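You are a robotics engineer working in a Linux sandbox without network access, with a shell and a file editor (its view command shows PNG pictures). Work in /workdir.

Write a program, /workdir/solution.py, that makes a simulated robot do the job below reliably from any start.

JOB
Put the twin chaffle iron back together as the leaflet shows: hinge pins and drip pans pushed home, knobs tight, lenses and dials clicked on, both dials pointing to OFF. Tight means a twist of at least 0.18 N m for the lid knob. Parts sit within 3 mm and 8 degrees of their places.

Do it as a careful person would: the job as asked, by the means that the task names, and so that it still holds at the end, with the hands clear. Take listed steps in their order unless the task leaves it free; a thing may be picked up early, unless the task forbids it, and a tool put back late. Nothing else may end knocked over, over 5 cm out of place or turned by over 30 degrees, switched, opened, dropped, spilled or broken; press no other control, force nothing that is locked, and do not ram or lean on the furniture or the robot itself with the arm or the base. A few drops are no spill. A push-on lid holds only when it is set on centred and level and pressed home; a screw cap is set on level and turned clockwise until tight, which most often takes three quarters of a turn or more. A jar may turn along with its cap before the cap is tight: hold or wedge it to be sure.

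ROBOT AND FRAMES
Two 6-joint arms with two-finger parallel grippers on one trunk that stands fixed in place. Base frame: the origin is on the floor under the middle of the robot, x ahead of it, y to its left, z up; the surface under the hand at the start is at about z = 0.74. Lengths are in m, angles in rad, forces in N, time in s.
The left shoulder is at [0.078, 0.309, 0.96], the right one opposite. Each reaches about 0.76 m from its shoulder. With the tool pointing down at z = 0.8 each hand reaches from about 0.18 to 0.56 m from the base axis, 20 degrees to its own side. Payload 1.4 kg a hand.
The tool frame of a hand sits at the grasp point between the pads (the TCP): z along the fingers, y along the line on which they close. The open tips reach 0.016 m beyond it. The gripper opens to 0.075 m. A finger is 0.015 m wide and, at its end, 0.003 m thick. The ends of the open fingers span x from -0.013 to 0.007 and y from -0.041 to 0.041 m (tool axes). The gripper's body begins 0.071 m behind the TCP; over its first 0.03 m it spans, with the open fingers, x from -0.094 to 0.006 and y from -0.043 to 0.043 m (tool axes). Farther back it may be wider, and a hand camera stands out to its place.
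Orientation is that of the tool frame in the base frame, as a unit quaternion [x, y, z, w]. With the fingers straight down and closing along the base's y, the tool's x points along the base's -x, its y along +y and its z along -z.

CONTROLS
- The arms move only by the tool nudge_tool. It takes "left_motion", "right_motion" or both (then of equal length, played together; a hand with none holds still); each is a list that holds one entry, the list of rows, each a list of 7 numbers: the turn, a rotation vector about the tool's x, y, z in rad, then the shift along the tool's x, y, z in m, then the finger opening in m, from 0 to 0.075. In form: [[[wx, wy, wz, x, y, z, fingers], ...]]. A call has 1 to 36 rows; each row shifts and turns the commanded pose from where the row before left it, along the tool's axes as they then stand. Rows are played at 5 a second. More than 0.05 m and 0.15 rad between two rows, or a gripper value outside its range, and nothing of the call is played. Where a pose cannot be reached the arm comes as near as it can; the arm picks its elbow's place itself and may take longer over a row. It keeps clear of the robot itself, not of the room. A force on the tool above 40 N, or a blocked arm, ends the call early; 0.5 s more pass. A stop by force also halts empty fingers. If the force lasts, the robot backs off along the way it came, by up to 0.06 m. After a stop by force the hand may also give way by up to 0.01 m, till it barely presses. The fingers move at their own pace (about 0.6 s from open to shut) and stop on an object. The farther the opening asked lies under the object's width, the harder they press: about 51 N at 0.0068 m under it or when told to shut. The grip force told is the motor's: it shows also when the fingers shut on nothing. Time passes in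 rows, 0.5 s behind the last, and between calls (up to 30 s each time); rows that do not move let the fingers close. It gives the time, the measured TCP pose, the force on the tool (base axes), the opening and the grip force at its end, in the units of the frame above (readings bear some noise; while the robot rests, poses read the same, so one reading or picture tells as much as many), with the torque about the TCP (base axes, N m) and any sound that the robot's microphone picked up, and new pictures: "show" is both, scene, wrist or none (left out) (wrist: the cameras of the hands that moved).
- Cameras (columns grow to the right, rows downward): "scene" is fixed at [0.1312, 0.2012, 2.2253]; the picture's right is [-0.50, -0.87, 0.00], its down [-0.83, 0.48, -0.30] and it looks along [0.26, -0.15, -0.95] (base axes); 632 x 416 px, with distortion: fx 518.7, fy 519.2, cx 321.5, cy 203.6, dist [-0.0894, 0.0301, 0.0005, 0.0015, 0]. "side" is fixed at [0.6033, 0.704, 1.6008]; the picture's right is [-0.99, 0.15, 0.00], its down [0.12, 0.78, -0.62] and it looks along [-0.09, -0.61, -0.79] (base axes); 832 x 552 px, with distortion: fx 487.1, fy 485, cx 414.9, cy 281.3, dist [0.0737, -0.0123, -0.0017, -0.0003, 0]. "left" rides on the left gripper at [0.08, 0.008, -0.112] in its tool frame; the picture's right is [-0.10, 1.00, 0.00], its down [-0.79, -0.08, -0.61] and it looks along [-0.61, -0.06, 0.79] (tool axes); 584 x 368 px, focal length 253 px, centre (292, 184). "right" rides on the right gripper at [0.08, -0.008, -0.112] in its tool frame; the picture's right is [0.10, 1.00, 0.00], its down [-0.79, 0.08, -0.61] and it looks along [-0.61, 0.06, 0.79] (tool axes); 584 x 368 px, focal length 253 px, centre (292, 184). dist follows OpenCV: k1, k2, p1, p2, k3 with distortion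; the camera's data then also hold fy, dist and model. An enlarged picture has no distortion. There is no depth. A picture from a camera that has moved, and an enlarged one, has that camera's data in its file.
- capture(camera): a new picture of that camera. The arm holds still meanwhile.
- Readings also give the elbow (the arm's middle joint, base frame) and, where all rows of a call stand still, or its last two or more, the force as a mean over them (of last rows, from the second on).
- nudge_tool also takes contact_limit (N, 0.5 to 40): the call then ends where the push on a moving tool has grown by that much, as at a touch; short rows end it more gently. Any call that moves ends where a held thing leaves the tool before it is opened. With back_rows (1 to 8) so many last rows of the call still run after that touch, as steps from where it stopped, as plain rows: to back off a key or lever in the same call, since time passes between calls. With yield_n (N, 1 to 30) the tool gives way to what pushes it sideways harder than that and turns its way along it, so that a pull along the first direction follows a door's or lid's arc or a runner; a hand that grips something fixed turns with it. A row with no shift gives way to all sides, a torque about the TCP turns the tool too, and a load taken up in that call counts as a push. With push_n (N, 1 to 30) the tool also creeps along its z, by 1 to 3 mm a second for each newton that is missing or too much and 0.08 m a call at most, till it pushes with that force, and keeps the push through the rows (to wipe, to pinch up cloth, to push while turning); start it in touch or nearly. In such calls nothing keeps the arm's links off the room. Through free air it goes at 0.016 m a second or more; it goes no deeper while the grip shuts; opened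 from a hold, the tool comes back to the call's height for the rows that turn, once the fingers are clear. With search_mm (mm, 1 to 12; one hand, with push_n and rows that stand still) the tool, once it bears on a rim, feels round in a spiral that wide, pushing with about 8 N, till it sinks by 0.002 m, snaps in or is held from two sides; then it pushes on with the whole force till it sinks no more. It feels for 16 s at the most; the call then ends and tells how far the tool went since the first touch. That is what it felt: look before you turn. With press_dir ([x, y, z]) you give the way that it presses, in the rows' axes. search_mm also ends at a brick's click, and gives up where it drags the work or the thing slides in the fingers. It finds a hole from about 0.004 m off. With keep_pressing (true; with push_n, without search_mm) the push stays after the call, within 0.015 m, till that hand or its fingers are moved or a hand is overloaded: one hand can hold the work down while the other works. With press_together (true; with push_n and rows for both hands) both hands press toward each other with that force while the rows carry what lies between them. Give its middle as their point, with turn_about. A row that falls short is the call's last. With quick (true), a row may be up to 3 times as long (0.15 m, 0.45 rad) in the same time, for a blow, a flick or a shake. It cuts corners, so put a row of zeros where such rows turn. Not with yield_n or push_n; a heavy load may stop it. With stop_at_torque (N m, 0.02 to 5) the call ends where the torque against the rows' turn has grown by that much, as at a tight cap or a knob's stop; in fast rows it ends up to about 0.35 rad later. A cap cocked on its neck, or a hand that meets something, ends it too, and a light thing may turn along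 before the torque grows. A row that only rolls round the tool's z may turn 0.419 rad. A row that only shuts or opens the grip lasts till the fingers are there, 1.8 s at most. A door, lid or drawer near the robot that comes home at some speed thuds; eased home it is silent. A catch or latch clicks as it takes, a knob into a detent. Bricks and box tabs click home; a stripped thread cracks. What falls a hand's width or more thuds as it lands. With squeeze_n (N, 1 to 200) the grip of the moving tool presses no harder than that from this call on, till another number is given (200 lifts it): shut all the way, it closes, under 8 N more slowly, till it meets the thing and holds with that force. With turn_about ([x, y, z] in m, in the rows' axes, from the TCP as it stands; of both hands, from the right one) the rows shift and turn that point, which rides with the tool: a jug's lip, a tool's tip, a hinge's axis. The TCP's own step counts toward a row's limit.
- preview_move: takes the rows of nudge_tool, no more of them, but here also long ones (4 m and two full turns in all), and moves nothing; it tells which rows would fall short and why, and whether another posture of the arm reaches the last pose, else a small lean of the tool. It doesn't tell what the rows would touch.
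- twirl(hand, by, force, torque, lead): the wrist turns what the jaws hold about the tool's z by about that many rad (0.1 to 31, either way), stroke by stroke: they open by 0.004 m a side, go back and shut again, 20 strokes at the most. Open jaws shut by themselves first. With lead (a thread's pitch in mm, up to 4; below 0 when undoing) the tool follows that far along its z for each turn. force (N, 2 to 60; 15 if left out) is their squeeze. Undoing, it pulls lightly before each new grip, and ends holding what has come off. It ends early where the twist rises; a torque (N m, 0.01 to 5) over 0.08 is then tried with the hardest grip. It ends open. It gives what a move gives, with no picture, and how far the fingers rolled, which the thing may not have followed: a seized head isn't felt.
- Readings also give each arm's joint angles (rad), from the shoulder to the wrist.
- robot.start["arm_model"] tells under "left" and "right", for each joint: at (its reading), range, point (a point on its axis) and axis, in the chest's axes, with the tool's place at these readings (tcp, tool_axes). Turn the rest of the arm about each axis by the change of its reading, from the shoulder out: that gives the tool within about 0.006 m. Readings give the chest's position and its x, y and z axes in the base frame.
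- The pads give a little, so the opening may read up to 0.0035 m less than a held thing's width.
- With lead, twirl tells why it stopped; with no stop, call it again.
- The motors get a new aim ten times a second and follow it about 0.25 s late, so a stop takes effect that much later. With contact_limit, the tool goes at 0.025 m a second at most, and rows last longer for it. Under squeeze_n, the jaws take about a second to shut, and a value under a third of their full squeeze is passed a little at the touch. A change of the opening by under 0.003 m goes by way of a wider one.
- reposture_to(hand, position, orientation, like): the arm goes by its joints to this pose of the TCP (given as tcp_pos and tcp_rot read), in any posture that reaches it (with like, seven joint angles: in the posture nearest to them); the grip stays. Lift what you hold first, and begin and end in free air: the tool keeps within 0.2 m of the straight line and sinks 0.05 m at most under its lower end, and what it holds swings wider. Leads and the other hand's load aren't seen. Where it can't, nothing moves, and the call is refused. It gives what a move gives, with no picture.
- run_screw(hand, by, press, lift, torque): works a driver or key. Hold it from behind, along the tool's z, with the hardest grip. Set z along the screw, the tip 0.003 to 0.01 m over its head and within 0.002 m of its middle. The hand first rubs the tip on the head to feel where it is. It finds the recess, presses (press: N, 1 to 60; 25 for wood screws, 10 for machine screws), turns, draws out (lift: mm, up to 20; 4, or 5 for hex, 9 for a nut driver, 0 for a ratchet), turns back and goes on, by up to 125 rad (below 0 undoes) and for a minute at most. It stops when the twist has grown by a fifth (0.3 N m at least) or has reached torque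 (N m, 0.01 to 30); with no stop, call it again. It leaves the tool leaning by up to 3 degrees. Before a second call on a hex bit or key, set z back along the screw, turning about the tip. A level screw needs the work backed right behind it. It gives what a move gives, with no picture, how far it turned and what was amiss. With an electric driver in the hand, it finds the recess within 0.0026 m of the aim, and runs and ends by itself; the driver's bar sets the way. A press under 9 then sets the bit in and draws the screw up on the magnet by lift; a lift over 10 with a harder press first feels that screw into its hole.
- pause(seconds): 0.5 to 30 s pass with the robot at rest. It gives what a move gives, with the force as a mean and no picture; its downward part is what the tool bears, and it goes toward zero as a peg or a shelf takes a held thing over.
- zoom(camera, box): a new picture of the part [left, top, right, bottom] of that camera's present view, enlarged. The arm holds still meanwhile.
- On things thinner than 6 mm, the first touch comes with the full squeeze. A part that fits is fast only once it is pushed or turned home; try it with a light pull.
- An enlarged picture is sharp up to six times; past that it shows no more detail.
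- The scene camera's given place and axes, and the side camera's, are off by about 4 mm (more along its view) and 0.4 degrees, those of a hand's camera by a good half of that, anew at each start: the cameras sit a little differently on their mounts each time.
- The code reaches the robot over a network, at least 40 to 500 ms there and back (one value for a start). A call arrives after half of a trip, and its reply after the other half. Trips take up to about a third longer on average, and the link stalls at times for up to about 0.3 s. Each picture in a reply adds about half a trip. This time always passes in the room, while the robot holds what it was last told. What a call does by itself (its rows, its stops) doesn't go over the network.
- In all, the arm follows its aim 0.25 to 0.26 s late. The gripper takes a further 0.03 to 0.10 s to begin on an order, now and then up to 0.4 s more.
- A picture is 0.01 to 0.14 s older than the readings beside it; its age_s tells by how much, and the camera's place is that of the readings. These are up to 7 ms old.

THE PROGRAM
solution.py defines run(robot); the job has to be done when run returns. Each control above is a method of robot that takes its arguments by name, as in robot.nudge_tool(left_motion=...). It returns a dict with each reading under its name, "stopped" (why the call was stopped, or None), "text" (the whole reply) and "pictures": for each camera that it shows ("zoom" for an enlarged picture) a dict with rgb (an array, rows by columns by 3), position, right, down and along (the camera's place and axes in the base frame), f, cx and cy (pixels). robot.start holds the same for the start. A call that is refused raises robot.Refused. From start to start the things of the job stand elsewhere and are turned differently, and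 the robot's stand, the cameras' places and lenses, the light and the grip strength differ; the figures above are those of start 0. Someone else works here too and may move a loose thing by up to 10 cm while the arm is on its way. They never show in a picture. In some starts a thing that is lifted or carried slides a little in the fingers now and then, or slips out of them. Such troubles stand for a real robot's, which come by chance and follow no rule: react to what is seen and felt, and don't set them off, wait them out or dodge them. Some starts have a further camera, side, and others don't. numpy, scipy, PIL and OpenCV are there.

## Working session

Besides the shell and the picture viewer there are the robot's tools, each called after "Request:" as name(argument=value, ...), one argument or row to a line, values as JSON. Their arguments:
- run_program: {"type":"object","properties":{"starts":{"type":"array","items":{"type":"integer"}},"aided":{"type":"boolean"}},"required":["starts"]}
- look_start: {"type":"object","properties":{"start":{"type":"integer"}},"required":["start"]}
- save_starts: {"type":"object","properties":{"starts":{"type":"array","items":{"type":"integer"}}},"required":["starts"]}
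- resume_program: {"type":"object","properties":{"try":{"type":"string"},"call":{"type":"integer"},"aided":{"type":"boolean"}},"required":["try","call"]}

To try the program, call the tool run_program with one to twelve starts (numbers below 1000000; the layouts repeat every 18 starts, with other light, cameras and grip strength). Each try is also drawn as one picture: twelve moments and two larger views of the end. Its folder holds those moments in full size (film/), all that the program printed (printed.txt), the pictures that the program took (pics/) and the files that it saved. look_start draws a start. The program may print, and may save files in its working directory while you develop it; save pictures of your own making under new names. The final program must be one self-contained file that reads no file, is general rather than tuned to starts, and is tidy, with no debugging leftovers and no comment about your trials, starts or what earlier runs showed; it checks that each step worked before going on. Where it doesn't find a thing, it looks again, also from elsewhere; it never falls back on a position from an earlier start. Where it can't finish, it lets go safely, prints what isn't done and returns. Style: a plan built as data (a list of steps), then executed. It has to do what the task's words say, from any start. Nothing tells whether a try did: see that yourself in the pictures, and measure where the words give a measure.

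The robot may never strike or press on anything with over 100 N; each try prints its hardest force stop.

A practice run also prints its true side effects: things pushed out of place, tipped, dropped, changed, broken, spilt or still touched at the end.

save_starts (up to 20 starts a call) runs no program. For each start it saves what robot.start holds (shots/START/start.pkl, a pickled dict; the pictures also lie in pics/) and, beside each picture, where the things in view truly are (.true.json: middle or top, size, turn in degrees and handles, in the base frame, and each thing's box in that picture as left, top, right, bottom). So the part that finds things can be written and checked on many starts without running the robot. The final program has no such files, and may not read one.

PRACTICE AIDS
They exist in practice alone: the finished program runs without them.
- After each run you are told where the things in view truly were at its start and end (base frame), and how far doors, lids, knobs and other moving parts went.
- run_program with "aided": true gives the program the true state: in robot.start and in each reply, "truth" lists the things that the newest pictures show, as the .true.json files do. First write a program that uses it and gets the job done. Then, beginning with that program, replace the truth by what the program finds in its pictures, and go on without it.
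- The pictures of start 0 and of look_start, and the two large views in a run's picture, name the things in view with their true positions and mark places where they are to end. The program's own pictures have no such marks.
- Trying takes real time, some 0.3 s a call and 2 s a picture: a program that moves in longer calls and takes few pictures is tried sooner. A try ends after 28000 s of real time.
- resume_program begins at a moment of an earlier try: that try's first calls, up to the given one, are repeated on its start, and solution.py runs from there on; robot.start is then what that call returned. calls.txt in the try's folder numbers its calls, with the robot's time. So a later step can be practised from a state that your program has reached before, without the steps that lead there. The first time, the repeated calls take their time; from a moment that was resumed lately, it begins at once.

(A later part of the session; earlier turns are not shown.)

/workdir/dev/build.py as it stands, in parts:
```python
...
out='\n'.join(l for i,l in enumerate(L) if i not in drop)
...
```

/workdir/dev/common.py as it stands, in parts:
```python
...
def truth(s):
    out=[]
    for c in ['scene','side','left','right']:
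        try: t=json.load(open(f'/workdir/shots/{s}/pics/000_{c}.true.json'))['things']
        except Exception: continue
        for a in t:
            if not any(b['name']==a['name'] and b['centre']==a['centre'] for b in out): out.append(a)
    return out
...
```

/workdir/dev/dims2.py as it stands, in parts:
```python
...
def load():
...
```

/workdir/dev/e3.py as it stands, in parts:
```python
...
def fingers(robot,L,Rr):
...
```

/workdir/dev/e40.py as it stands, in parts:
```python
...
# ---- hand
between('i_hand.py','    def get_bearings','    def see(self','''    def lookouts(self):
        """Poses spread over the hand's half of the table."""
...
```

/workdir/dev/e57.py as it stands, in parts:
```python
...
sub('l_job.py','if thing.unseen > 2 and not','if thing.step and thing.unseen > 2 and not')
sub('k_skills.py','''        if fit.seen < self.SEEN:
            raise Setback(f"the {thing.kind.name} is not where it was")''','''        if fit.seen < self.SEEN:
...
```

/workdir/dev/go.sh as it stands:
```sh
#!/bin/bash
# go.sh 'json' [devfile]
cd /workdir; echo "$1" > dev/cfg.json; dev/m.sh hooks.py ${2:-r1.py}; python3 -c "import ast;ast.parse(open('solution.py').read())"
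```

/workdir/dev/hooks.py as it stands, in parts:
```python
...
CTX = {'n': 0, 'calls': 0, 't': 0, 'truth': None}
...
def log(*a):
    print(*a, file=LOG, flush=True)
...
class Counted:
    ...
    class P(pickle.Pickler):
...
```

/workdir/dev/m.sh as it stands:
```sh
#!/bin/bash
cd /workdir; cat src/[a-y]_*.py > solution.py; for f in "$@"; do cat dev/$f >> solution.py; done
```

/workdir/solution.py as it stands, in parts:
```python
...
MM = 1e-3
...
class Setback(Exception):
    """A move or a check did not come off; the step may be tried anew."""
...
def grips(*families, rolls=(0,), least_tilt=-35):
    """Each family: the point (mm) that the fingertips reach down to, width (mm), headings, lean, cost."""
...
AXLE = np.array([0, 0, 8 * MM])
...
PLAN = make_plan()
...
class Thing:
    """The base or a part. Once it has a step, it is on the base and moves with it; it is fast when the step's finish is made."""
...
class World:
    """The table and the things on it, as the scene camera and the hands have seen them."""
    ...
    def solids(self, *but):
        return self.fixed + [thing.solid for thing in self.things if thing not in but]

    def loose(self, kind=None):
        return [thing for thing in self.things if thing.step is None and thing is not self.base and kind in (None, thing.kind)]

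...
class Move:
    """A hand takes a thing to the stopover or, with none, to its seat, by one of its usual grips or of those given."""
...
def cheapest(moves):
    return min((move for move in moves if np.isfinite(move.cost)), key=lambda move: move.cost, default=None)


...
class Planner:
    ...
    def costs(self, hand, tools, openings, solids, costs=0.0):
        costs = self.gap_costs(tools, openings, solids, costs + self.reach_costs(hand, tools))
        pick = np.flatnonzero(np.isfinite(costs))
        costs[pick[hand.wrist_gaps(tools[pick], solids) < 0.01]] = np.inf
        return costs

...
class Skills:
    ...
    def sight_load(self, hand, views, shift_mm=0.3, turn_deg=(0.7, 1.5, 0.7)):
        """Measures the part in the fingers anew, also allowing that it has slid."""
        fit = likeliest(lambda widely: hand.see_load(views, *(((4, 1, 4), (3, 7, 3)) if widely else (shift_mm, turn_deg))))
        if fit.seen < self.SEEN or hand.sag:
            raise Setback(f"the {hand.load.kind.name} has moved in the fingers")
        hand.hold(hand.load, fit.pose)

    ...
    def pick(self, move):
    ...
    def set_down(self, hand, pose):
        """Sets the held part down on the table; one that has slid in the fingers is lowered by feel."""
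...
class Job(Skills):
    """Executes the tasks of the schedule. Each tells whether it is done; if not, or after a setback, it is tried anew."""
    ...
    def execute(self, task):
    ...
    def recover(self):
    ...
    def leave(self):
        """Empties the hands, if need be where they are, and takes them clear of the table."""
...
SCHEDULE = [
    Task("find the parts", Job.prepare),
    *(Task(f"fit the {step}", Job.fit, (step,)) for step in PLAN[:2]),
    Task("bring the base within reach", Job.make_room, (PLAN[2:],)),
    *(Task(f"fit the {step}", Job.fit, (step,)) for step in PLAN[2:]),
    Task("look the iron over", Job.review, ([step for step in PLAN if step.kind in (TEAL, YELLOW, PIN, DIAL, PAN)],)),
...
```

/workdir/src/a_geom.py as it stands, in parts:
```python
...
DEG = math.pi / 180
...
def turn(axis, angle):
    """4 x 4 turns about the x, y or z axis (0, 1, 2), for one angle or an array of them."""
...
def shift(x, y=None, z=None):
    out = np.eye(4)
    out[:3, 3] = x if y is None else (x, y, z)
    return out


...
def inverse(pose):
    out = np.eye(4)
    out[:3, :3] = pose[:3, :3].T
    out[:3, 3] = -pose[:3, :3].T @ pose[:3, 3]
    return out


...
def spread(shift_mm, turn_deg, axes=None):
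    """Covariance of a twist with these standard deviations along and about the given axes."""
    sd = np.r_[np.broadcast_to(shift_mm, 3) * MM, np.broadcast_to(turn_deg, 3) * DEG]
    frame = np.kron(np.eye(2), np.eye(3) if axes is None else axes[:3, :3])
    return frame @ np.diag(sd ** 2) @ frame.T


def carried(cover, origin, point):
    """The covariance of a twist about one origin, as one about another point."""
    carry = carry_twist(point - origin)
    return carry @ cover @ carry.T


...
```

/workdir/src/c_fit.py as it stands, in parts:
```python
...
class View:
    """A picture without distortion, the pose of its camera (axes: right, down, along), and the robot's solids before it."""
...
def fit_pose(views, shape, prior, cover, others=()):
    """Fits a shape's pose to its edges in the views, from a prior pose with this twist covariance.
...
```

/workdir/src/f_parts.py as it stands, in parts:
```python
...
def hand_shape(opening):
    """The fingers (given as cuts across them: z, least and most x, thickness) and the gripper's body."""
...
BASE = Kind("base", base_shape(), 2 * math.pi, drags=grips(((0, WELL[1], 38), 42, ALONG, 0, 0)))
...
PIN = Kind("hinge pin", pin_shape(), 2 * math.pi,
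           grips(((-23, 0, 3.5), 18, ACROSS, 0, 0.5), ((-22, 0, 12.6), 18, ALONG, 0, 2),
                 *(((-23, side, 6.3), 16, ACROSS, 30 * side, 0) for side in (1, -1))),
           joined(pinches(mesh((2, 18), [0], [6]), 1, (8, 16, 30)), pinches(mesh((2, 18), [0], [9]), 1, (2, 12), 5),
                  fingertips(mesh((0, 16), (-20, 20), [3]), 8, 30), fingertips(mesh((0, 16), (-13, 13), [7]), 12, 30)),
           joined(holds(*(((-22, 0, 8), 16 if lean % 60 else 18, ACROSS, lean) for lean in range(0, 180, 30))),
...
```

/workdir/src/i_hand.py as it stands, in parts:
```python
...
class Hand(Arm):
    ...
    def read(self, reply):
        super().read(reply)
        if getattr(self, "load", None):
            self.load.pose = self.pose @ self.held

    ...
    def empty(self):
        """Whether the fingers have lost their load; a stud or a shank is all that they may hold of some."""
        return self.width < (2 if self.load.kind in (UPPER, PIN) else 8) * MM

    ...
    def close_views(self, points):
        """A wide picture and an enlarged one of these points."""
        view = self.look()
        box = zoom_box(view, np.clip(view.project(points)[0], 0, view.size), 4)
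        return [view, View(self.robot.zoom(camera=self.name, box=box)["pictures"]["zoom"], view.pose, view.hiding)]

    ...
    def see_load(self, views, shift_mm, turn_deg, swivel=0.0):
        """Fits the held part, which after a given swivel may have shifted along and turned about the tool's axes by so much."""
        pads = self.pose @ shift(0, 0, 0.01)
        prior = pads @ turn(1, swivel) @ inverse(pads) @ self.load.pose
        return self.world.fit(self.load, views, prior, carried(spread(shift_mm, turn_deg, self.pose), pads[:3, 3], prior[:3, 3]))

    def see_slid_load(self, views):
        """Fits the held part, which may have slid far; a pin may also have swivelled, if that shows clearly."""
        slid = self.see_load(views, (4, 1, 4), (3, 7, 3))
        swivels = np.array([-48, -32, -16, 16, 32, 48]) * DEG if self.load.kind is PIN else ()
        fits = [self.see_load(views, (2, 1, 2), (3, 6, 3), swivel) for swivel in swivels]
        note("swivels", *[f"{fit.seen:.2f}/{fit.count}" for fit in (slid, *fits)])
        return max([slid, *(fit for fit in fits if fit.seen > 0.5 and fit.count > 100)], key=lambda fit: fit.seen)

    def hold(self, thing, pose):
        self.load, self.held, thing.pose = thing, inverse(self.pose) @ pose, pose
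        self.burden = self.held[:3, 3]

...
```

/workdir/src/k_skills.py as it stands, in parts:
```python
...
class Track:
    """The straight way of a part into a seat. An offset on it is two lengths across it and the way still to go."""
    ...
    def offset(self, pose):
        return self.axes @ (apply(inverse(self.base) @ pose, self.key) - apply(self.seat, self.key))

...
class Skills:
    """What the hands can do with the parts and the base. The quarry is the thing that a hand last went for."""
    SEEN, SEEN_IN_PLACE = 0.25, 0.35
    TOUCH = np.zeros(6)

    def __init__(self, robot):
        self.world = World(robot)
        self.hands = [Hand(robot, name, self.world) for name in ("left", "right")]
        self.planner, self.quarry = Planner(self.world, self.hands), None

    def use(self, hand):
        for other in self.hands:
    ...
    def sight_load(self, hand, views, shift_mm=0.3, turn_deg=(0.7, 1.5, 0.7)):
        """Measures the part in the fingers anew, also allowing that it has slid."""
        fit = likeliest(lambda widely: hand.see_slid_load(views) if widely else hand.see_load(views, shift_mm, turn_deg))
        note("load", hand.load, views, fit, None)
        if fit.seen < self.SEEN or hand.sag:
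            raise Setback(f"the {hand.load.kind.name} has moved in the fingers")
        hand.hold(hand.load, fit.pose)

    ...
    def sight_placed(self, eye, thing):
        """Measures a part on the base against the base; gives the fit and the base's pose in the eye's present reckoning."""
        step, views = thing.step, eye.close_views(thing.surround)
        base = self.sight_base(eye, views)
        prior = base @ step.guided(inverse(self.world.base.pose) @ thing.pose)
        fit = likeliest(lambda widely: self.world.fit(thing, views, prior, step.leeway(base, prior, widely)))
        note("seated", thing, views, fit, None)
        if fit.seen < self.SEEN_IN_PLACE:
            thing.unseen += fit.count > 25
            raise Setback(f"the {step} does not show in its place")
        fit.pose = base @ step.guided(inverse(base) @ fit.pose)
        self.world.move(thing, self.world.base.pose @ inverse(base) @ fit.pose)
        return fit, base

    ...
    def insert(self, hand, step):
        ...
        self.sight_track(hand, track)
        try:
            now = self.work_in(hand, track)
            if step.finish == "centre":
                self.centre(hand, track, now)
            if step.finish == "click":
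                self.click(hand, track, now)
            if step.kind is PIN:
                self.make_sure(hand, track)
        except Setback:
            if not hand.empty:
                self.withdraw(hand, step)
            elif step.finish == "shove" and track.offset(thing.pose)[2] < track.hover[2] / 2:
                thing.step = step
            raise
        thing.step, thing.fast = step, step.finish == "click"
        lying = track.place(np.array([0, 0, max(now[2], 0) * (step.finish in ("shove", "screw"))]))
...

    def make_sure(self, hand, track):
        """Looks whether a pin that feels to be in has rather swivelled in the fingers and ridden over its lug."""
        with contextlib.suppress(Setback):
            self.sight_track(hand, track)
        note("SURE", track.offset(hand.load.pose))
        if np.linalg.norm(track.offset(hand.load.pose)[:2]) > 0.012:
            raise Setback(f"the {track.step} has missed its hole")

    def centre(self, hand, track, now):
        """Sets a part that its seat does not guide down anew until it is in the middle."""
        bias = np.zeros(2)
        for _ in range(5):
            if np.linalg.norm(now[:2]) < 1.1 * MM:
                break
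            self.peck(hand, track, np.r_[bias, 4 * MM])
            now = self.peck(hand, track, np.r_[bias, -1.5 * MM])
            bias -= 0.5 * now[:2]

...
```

```bash
cd /workdir; cat > dev/e61.py <<'E'
import os,sys,glob,time
os.chdir('/tmp')
exec(''.join(open(f).read() for f in sorted(glob.glob('/workdir/src/[a-y]_*.py')))+open('/workdir/dev/hooks.py').read())
for f in sorted(glob.glob('/workdir/runs/048_*/w/*.pkl')):
    d=pickle.load(open(f,'rb')); P=d['pose']; hid=[(hand_shape(d['width']),P)]
    views=[View(dict(rgb=r,f=fo,cx=c[0]+.5,cy=c[1]+.5),p,hid) for r,fo,c,p in d['views']]
    pads=P@shift(0,0,0.01); out=[]
    for a in (0,-35,-20,-12,12,20,35):
        prior=pads@turn(1,a*DEG)@inverse(pads)@P@d['held']
        fit=fit_pose(views,PIN.shape,prior,carried(spread(0.3,0.7,P),pads[:3,3],prior[:3,3]),[(BASE.shape,d['base'])])
        out.append(f'{fit.seen:.2f}/{fit.count:<3d}')
    print(f[18:],'bad ' if d['bad'] else 'good',*out)
E
python3 dev/e61.py
```

```text
start302/w/009.pkl good 0.82/168 0.43/250 0.51/236 0.56/182 0.56/136 0.59/78  0.54/154
start302/w/019.pkl bad  0.76/212 0.36/250 0.50/240 0.58/232 0.55/126 0.51/94  0.53/162
start302/w/037.pkl good 0.71/76  0.40/66  0.57/62  0.71/60  0.78/128 0.54/76  0.56/111
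start302/w/047.pkl bad  0.66/221 0.51/153 0.60/169 0.63/178 0.47/212 0.32/88  0.41/174
start306/w/021.pkl good 0.69/209 0.59/209 0.63/209 0.58/211 0.64/211 0.47/226 0.35/270
start306/w/031.pkl bad  0.79/238 0.36/266 0.46/260 0.54/258 0.51/228 0.50/160 0.36/104
start306/w/045.pkl good 0.79/158 0.33/258 0.47/200 0.62/154 0.54/164 0.53/98  0.45/94 
start306/w/055.pkl bad  0.71/204 0.36/250 0.47/234 0.54/226 0.54/116 0.52/104 0.46/152
start307/w/007.pkl good 0.75/168 0.33/232 0.44/198 0.61/176 0.47/156 0.40/144 0.33/94 
start307/w/017.pkl bad  0.71/212 0.35/250 0.45/238 0.59/230 0.54/124 0.60/92  0.48/162
start307/w/031.pkl good 0.78/156 0.32/254 0.48/207 0.61/170 0.52/150 0.42/160 0.31/90 
start307/w/041.pkl bad  0.74/222 0.43/252 0.49/230 0.57/224 0.50/210 0.31/183 0.30/83 
start309/w/010.pkl bad  0.75/228 0.28/250 0.42/240 0.49/236 0.44/168 0.44/110 0.52/94 
start309/w/026.pkl good 0.74/60  0.33/62  0.53/50  0.58/54  0.35/26  0.56/54  0.50/108
start309/w/036.pkl bad  0.57/256 0.42/181 0.48/203 0.43/233 0.36/129 0.38/91  0.37/250
```

```bash
cd /workdir; python3 - <<'E'
def sub(f,a,b):
    s=open('src/'+f).read(); assert s.count(a)==1,(f,a,s.count(a)); open('src/'+f,'w').write(s.replace(a,b))
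def between(f,a,b,new):
    s=open('src/'+f).read(); i=s.index(a); j=s.index(b,i); open('src/'+f,'w').write(s[:i]+new+s[j:])
between('i_hand.py','    def see_slid_load(','    def hold(','')
sub('k_skills.py','''hand.see_slid_load(views) if widely else hand.see_load(views, shift_mm, turn_deg))''',
 '''hand.see_load(views, *(((4, 1, 4), (3, 7, 3)) if widely else (shift_mm, turn_deg))))''')
sub('k_skills.py','self.make_sure(hand, track)','self.make_sure(hand, track, now)')
between('k_skills.py','    def make_sure(','    def centre(','''    def make_sure(self, hand, track, now):
        """Checks that a pin which feels to be in has not rather slid past its lug or swivelled in the fingers."""
        views = hand.close_views(hand.load.surround)
        fits = [hand.see_load(views, 0.7, (0.7, 3, 0.7), swivel * DEG) for swivel in (0, -45, -30, -15, 15, 30, 45)]
        better = [fit for fit in fits if fit.seen > max(fits[0].seen + 0.12, 0.55) and fit.count > 100]
        if better:
            hand.hold(hand.load, max(better, key=lambda fit: fit.seen).pose)
            now = track.offset(hand.load.pose)
        note("SURE", now, *[f"{fit.seen:.2f}/{fit.count}" for fit in fits])
        if np.linalg.norm(now[:2]) > 5 * MM:
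            raise Setback(f"the {track.step} has missed its hole")

''')
sub('k_skills.py','    SEEN, SEEN_IN_PLACE = 0.25, 0.35\n','    SEEN, SEEN_IN_PLACE, SEEN_IN_HINGE = 0.25, 0.35, 0.45\n')
sub('k_skills.py','if fit.seen < self.SEEN_IN_PLACE:','if fit.seen < (self.SEEN_IN_HINGE if step.kind is PIN else self.SEEN_IN_PLACE):')
sub('i_hand.py','''"""Whether the fingers have lost their load; a stud or a shank is all that they may hold of some."""''',
 '''"""Whether the fingers have lost their load; they may hold an upper plate by its thin stud, and a pin by its shank."""''')
E
cat > dev/e62.py <<'E'
import os,sys,glob,time
os.chdir('/tmp')
exec(''.join(open(f).read() for f in sorted(glob.glob('/workdir/src/[a-y]_*.py')))+open('/workdir/dev/hooks.py').read())
class H(Hand):
    pose=None
    def __init__(s): pass
def note(w,*a):
    if w=='SURE': CTX['s']=a
for f in sorted(glob.glob('/workdir/runs/048_*/w/*.pkl')):
    d=pickle.load(open(f,'rb')); P=d['pose']; hid=[(hand_shape(d['width']),P)]
    views=[View(dict(rgb=r,f=fo,cx=c[0]+.5,cy=c[1]+.5),p,hid) for r,fo,c,p in d['views']]
    pads=P@shift(0,0,0.01); out=[]
    for a in (0,-38,-20,20,38):
        h=H(); h.pose=P; h.world=W=World(None); W.base=Thing(BASE,d['base']); pin=Thing(PIN,None); W.things=[W.base,pin]
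        h.hold(pin,pads@turn(1,a*DEG)@inverse(pads)@P@d['held']); h.close_views=lambda p:views
        step=min((s for s in PLAN if s.kind is PIN),key=lambda s:np.linalg.norm((d['base']@s.seat-P)[:3,3]))
        tr=Track(step,inverse(d['base'])@pin.pose,d['base'])
        try: Skills.make_sure(None,h,tr,np.zeros(3)); out.append('pass ')
        except Setback: out.append('ALARM')
        if a==0: s=CTX['s'][1:]
    print(f[18:],'bad ' if d['bad'] else 'good',*out,*s)
E
python3 dev/e62.py; cd dev; python3 build.py; cd ..; diff /tmp/final_v2.py solution.py
```

```text
start302/w/009.pkl good pass  ALARM pass  pass  ALARM 0.81/168 0.44/248 0.51/242 0.79/164 0.81/168 0.70/82 0.49/160
start302/w/019.pkl bad  pass  ALARM ALARM pass  ALARM 0.76/212 0.35/252 0.53/252 0.63/228 0.76/210 0.72/96 0.50/178
start302/w/037.pkl good pass  ALARM ALARM pass  pass  0.80/88 0.51/64 0.64/62 0.72/58 0.81/130 0.76/48 0.49/111
start302/w/047.pkl bad  pass  ALARM pass  ALARM ALARM 0.67/221 0.49/149 0.49/162 0.70/198 0.48/246 0.43/74 0.49/211
start306/w/021.pkl good pass  pass  pass  pass  ALARM 0.68/206 0.52/223 0.67/189 0.62/224 0.65/209 0.44/227 0.32/268
start306/w/031.pkl bad  pass  ALARM ALARM ALARM ALARM 0.79/238 0.36/258 0.42/258 0.78/240 0.78/238 0.59/101 0.45/238
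start306/w/045.pkl good pass  ALARM pass  ALARM ALARM 0.76/158 0.35/260 0.44/196 0.73/156 0.79/158 0.57/85 0.38/184
start306/w/055.pkl bad  pass  ALARM ALARM pass  pass  0.71/204 0.38/252 0.48/230 0.68/208 0.71/204 0.63/93 0.41/198
start307/w/007.pkl good pass  ALARM pass  ALARM ALARM 0.75/168 0.30/260 0.42/232 0.65/172 0.75/166 0.49/147 0.46/92
start307/w/017.pkl bad  pass  ALARM pass  pass  ALARM 0.71/214 0.36/256 0.46/244 0.66/228 0.68/94 0.66/96 0.40/201
start307/w/031.pkl good pass  ALARM ALARM pass  ALARM 0.78/157 0.31/264 0.48/206 0.71/159 0.78/157 0.50/144 0.46/83
start307/w/041.pkl bad  pass  ALARM pass  pass  ALARM 0.74/222 0.38/266 0.46/244 0.67/222 0.73/220 0.42/179 0.46/73
start309/w/010.pkl bad  pass  ALARM pass  pass  ALARM 0.75/228 0.35/257 0.43/250 0.74/226 0.74/228 0.59/92 0.41/178
start309/w/026.pkl good pass  pass  pass  pass  pass  0.74/60 0.41/66 0.55/54 0.56/76 0.64/48 0.69/46 0.47/106
start309/w/036.pkl bad  pass  ALARM ALARM ALARM ALARM 0.57/255 0.41/183 0.43/201 0.47/235 0.61/255 0.36/261 0.30/214
2935 lines; longest 145 over 130: 29
1119c1119
< def holds(*sites):
---
> def holds(*sites, cost=0):
1126c1126
<         rows.append(Grips(poses, np.full(len(poses), width * MM), 10 / depth))
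---
>         rows.append(Grips(poses, np.full(len(poses), width * MM), cost + 10 / depth))
1176c1176,1177
<            holds(*(((-22, 0, 8), 16 if lean % 60 else 18, ACROSS, lean) for lean in range(0, 180, 30))), heel=(-31, 0, 8))
---
>            joined(holds(*(((-22, 0, 8), 16 if lean % 60 else 18, ACROSS, lean) for lean in range(0, 180, 30))),
>                   holds(*(((x, 0, 8), 6, ACROSS, lean) for x in (4, 20) for lean in range(0, 180, 20)), cost=8)), heel=(-31, 0, 8))
1755,1756c1756,1757
<         """Whether the fingers have lost their load."""
<         return self.width < 8 * MM and not self.sag
---
>         """Whether the fingers have lost their load; they may hold an upper plate by its thin stud, and a pin by its shank."""
>         return self.width < (2 if self.load.kind in (UPPER, PIN) else 8) * MM
1817,1820c1818,1822
<     def see_load(self, views, shift_mm, turn_deg):
<         """Fits the held part, which may have shifted along and turned about the tool's axes by so much."""
<         cover = carried(spread(shift_mm, turn_deg, self.pose), apply(self.pose, (0, 0, 0.01)), self.load.pose[:3, 3])
<         return self.world.fit(self.load, views, self.load.pose, cover)
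---
>     def see_load(self, views, shift_mm, turn_deg, swivel=0.0):
>         """Fits the held part, which after a given swivel may have shifted along and turned about the tool's axes by so much."""
>         pads = self.pose @ shift(0, 0, 0.01)
>         prior = pads @ turn(1, swivel) @ inverse(pads) @ self.load.pose
>         return self.world.fit(self.load, views, prior, carried(spread(shift_mm, turn_deg, self.pose), pads[:3, 3], prior[:3, 3]))
2242c2244
<     SEEN, SEEN_IN_PLACE = 0.25, 0.35
---
>     SEEN, SEEN_IN_PLACE, SEEN_IN_HINGE = 0.25, 0.35, 0.45
2305c2307
<         if fit.seen < self.SEEN_IN_PLACE:
---
>         if fit.seen < (self.SEEN_IN_HINGE if step.kind is PIN else self.SEEN_IN_PLACE):
2527a2530,2531
>             if step.kind is PIN:
>                 self.make_sure(hand, track, now)
2569a2574,2584
> 
>     def make_sure(self, hand, track, now):
>         """Checks that a pin which feels to be in has not rather slid past its lug or swivelled in the fingers."""
>         views = hand.close_views(hand.load.surround)
>         fits = [hand.see_load(views, 0.7, (0.7, 3, 0.7), swivel * DEG) for swivel in (0, -45, -30, -15, 15, 30, 45)]
>         better = [fit for fit in fits if fit.seen > max(fits[0].seen + 0.12, 0.55) and fit.count > 100]
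>         if better:
>             hand.hold(hand.load, max(better, key=lambda fit: fit.seen).pose)
>             now = track.offset(hand.load.pose)
>         if np.linalg.norm(now[:2]) > 5 * MM:
>             raise Setback(f"the {track.step} has missed its hole")
```

```bash
cd /workdir; cp solution.py /tmp/final_v3.py; cat > dev/r10.py <<'E'
def run(robot):
    CTX['robot'] = robot = Counted(robot)
    job = CTX['job'] = Job(robot); t0 = time.time(); W, P = job.world, job.planner
    job.execute(SCHEDULE[0]); H = PIN.holds; best = []
    for pin in W.loose(PIN):
        for hand in job.hands:
            takes = P.costs(hand, pin.pose @ H.poses, H.openings, W.solids(pin), H.costs)
            for yaw in range(0, 360, 20):
                goal = W.base.pose @ shift(0.126, 0.07, 0.065) @ turn(2, yaw * DEG) @ turn(1, -math.pi / 2) @ shift(-AXLE)
                c = P.costs(hand, goal @ H.poses, H.openings, W.solids(pin), takes)
                best.append(Move(c.min(), hand, pin, c.argmin(), goal, H))
    m = cheapest(best); note('move', 'stand', m)
    job.pick(m); job.set_down(m.hand, m.stopover); log('STOOD wall=%.0f' % (time.time() - t0))
    H.costs[H.widths > 0.01] += 100; PIN.grips.costs += 100
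    for _ in range(3):
        try:
            job.recover(); break
        except job.mishaps as why: log('RECOVERFAIL', why)
    job.leave(); truth()
    log('END t=%.0f cpu=%.0f wall=%.0f' % (CTX['t'], time.process_time(), time.time() - t0))
E
dev/go.sh '{"pics":1,"fits":1}' r10.py
```

```text
(no output)
```

Request:
run_program(
  starts=[307,302],
  aided=true,
)

```text
start 307: the program ran to its end; ended at 294 s after 147 calls; force stops 0; side effects: none; picture: runs/049_start307/film.png
truly, at the start (base frame, m): twin chaffle iron base middle [0.596, -0.064, 0.781], turned -86.0 degrees; heating ring middle [0.344, 0.214, 0.744], turned -134.0 degrees; lower waffle plate middle [0.562, 0.164, 0.748], turned -91.0 degrees; upper waffle plate middle [0.371, 0.357, 0.764], turned 48.0 degrees; teal iron lid middle [0.714, 0.356, 0.755], turned -17.0 degrees; hinge pin middle [0.499, 0.35, 0.748], turned 89.0 degrees; drip pan middle [0.711, 0.164, 0.75], turned -171.0 degrees; heating ring middle [0.386, 0.037, 0.744], turned 180.0 degrees; lower waffle plate middle [0.57, -0.311, 0.748], turned -70.0 degrees; upper waffle plate middle [0.402, -0.532, 0.764], turned -160.0 degrees; yellow iron lid middle [0.719, -0.538, 0.755], turned 152.0 degrees; hinge pin middle [0.566, -0.484, 0.748], turned -106.0 degrees; drip pan middle [0.739, -0.312, 0.75], turned 79.0 degrees; lid knob middle [0.367, 0.132, 0.75], turned 175.0 degrees; heat dial middle [0.351, -0.153, 0.749], turned 111.0 degrees; lamp lens middle [0.321, -0.013, 0.747], turned 111.0 degrees
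truly, at the end (base frame, m): twin chaffle iron base middle [0.596, -0.064, 0.781], turned -86.0 degrees; heating ring middle [0.344, 0.214, 0.744], turned -134.0 degrees; lower waffle plate middle [0.562, 0.164, 0.748], turned -91.0 degrees; upper waffle plate middle [0.371, 0.357, 0.764], turned 48.0 degrees; teal iron lid middle [0.714, 0.356, 0.755], turned -17.0 degrees; hinge pin middle [0.499, 0.35, 0.748], turned 89.0 degrees; drip pan middle [0.711, 0.164, 0.75], turned -171.0 degrees; heating ring middle [0.386, 0.037, 0.744], turned 180.0 degrees; lower waffle plate middle [0.57, -0.311, 0.748], turned -70.0 degrees; upper waffle plate middle [0.402, -0.532, 0.764], turned -160.0 degrees; yellow iron lid middle [0.719, -0.538, 0.755], turned 152.0 degrees; hinge pin middle [0.442, -0.247, 0.748], turned 78.0 degrees; drip pan middle [0.739, -0.312, 0.75], turned 79.0 degrees; lid knob middle [0.367, 0.132, 0.75], turned 175.0 degrees; heat dial middle [0.351, -0.153, 0.749], turned 111.0 degrees; lamp lens middle [0.321, -0.013, 0.747], turned 111.0 degrees

start 302: the program ran to its end; ended at 500 s after 196 calls; force stops 0; side effects: none; picture: runs/049_start302/film.png
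truly, at the start (base frame, m): twin chaffle iron base middle [0.577, -0.172, 0.781], turned 4.0 degrees; heating ring middle [0.363, 0.102, 0.744], turned -120.0 degrees; lower waffle plate middle [0.498, 0.176, 0.748], turned -79.0 degrees; upper waffle plate middle [0.384, 0.345, 0.764], turned 66.0 degrees; teal iron lid middle [0.706, 0.241, 0.755], turned -26.0 degrees; hinge pin middle [0.499, 0.053, 0.748], turned -41.0 degrees; drip pan middle [0.644, 0.007, 0.75], turned 115.0 degrees; heating ring middle [0.352, -0.328, 0.744], turned 127.0 degrees; lower waffle plate middle [0.492, -0.41, 0.748], turned -92.0 degrees; upper waffle plate middle [0.343, -0.541, 0.764], turned -91.0 degrees; yellow iron lid middle [0.569, -0.598, 0.755], turned 138.0 degrees; hinge pin middle [0.659, -0.36, 0.748], turned 119.0 degrees; drip pan middle [0.761, -0.432, 0.75], turned -161.0 degrees; lid knob middle [0.304, -0.111, 0.75], turned -135.0 degrees; heat dial middle [0.429, 0.016, 0.749], turned 12.0 degrees; lamp lens middle [0.476, -0.002, 0.747], turned 17.0 degrees
truly, at the end (base frame, m): twin chaffle iron base middle [0.577, -0.172, 0.781], turned 4.0 degrees; heating ring middle [0.363, 0.102, 0.744], turned -120.0 degrees; lower waffle plate middle [0.498, 0.176, 0.748], turned -79.0 degrees; upper waffle plate middle [0.384, 0.345, 0.764], turned 66.0 degrees; teal iron lid middle [0.706, 0.241, 0.755], turned -26.0 degrees; hinge pin middle [0.528, 0.051, 0.748], turned -135.0 degrees; drip pan middle [0.644, 0.007, 0.75], turned 115.0 degrees; heating ring middle [0.352, -0.328, 0.744], turned 127.0 degrees; lower waffle plate middle [0.492, -0.41, 0.748], turned -92.0 degrees; upper waffle plate middle [0.343, -0.541, 0.764], turned -91.0 degrees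; yellow iron lid middle [0.569, -0.598, 0.755], turned 138.0 degrees; hinge pin middle [0.659, -0.36, 0.748], turned 119.0 degrees; drip pan middle [0.761, -0.432, 0.75], turned -161.0 degrees; lid knob middle [0.304, -0.111, 0.75], turned -135.0 degrees; heat dial middle [0.429, 0.016, 0.749], turned 12.0 degrees; lamp lens middle [0.476, -0.002, 0.747], turned 17.0 degrees
```

```bash
cd /workdir; cp /tmp/final_v3.py solution.py; for d in runs/049_start*; do echo == $d; grep -vE "survey" $d/log.txt | cut -c1-170; done
```

```text
== runs/049_start302
MOVE t=94 stand ('right', 41.2, [0.502, 0.047], 'grip', 4674, 'tilt', 25, ([0.7, -0.11], 90))
 sight #1 hinge pin seen=0.56 n=280 shows=None d [-1.   0.1 -0.4 -0.   0.1 -0.9] sd [0.1 0.1 0.4]
 sight #2 hinge pin seen=0.58 n=284 shows=None d [-0.1 -0.2 -0.4 -0.   0.1 -0. ] sd [0.1 0.1 0.3]
 load #3 hinge pin seen=0.59 n=248 shows=None d [-0.2  0.6  0.  -0.5  1.7 -0.3] sd [0.1 0.1 0.3]
    look right located=False innov [0. 0. 0. 0. 0. 0.]
 load #4 hinge pin seen=0.80 n=90 shows=None d [-0.1 -0.1 -0.2 -0.1  0.3 -1.3] sd [0.9 0.5 0.4]
  weight 0.51
STOOD wall=167
  stray hinge pin scene 0.35731378 [ 290.2 -661.8  740. ]
 fall #5 hinge pin merit=1.27 agreed=1 rel [117.  77.  60.] tilt 82
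    true hinge pin [121.  79.  65.] tilt 90 yaw -110.0
    true hinge pin [  82. -188.    8.] tilt 0 yaw 119.0
 fall #6 hinge pin merit=0.94 agreed=2 rel [122.  78.  63.] tilt 90
  TRACED hinge pin rel [122.  78.  63.] tilt 90 yaw -58 t=199 cpu=39
MOVE t=222 aside hinge pin ('right', 36.6, [0.704, -0.107], 'grip', 4673, 'tilt', 28, ([0.47, 0.08], 21))
    look right located=False innov [0. 0. 0. 0. 0. 0.]
 sight #7 hinge pin seen=0.82 n=70 shows=None d [ 3.7 -2.2  1.5 -3.1  2.3 -0.3] sd [2.2 1.3 0.4]
    look right located=False innov [0. 0. 0. 0. 0. 0.]
 sight #8 hinge pin seen=0.88 n=54 shows=None d [ 0.2  0.5 -0.6  1.4 -0.9 -2.5] sd [4.3 2.5 1. ]
RECOVERFAIL the fingers did not close on the hinge pin
  stray hinge pin scene 0.3618962 [ 290.2 -661.5  740. ]
 fall #9 hinge pin merit=1.22 agreed=1 rel [122.  78.  66.] tilt 90
    true hinge pin [122.  79.  65.] tilt 90 yaw -136.0
    true hinge pin [  82. -188.    8.] tilt 0 yaw 119.0
 fall #10 hinge pin merit=0.92 agreed=2 rel [122.  78.  65.] tilt 90
  TRACED hinge pin rel [122.  78.  65.] tilt 90 yaw -64 t=328 cpu=76
MOVE t=354 aside hinge pin ('left', 40.6, [0.703, -0.108], 'grip', 4675, 'tilt', 25, ([0.53, 0.05], 21))
    look left located=False innov [0. 0. 0. 0. 0. 0.]
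 sight #11 hinge pin seen=0.82 n=73 shows=None d [ 2.  -2.7  0.   0.   0.5 -0. ] sd [1.5 1.6 0.3]
    look left located=False innov [0. 0. 0. 0. 0. 0.]
 sight #12 hinge pin seen=0.67 n=286 shows=None d [ 1.  -0.3  1.7  1.9  1.4  5.5] sd [0.3 0.3 0.1]
    look left located=False innov [0. 0. 0. 0. 0. 0.]
 load #13 hinge pin seen=0.74 n=134 shows=None d [-0.1  0.8 -0.5 -0.3  0.   0.9] sd [0.4 0.3 0.1]
 load #14 hinge pin seen=0.58 n=246 shows=None d [ 0.2  0.2 -0.5 -0.1  2.  -0.8] sd [0.1 0.1 0.4]
  weight 0.64
  stray hinge pin scene 0.9046534 [530.5  46.8 740. ]
 fall #15 hinge pin merit=0.79 agreed=1 rel [-47. 224.   7.] tilt 6
    true hinge pin [-49. 223.   8.] tilt 0 yaw -135.0
    true hinge pin [  82. -188.    8.] tilt 0 yaw 119.0
 fall #16 hinge pin merit=0.90 agreed=2 rel [-47. 224.   9.] tilt 2
  TRACED hinge pin rel [-47. 224.   8.] tilt 0 yaw -134 t=467 cpu=103
  TRUTH [0.577, -0.172]
END t=488 cpu=106 wall=683
== runs/049_start307
MOVE t=80 stand ('right', 18.9, [0.564, -0.482], 'grip', 4674, 'tilt', 25, ([0.68, -0.18], 90))
 sight #1 hinge pin seen=0.54 n=264 shows=None d [-0.5  0.1 -0.3  0.   0.1 -0.3] sd [0.2 0.1 0.5]
 sight #2 hinge pin seen=0.51 n=258 shows=None d [-0.   0.1 -0.4  0.1  0.1 -0.2] sd [0.2 0.1 0.4]
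 load #3 hinge pin seen=0.62 n=246 shows=None d [ 1.1 -0.   1.3  2.2  1.5  0.4] sd [0.2 0.1 0.4]
    look right located=False innov [0. 0. 0. 0. 0. 0.]
 load #4 hinge pin seen=0.69 n=248 shows=None d [-0.2 -0.3 -0.2 -1.1  0.5 -0.7] sd [0.2 0.3 0.1]
  weight 0.24
STOOD wall=144
  stray hinge pin scene 0.33705553 [421.7 436.5 740. ]
 fall #5 hinge pin merit=1.29 agreed=1 rel [  80. -119.   66.] tilt 90
    true hinge pin [-97. 414.   8.] tilt 0 yaw 89.0
    true hinge pin [  81. -119.   65.] tilt 90 yaw -64.0
 fall #6 hinge pin merit=1.03 agreed=2 rel [  81. -118.   64.] tilt 90
  TRACED hinge pin rel [  81. -118.   64.] tilt 90 yaw 37 t=164 cpu=38
MOVE t=186 aside hinge pin ('right', 25.4, [0.683, -0.175], 'grip', 4383, 'tilt', 25, ([0.44, -0.24], 5))
    look right located=False innov [0. 0. 0. 0. 0. 0.]
 sight #7 hinge pin seen=0.64 n=119 shows=None d [-3.   2.1  2.6 -0.2  0.  -0.2] sd [1.1 1.  0.5]
    look right located=False innov [0. 0. 0. 0. 0. 0.]
 sight #8 hinge pin seen=0.59 n=306 shows=None d [ 1.8 -2.2 -1.8 -0.8  0.9 -1.5] sd [0.3 0.3 0.2]
    look right located=False innov [0. 0. 0. 0. 0. 0.]
 load #9 hinge pin seen=0.60 n=276 shows=None d [-0.1  0.5 -0.6 -1.1  1.  -0.9] sd [0.3 0.2 0.1]
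 load #10 hinge pin seen=0.63 n=278 shows=None d [ 0.  -0.3 -0.  -0.4 -1.1  0.4] sd [0.1 0.1 0.3]
  weight 0.38
  stray hinge pin scene 0.9050957 [ 440.3 -240.2  740. ]
 fall #11 hinge pin merit=0.64 agreed=0 rel [-156. -182.    9.] tilt 7
    true hinge pin [-97. 414.   8.] tilt 0 yaw 89.0
    true hinge pin [-154. -183.    8.] tilt 0 yaw 78.0
 fall #12 hinge pin merit=0.77 agreed=2 rel [-155. -181.    8.] tilt 1
  TRACED hinge pin rel [-155. -182.    8.] tilt 0 yaw 76 t=269 cpu=69
  TRUTH [0.596, -0.064]
END t=288 cpu=72 wall=424
```

```bash
cd /workdir; cmp solution.py /tmp/final_v3.py && echo final; grep -nE "open\(|pickle|note\(|truth|CFG" solution.py; cp -r src /tmp/src_bak13
```

```text
final
```

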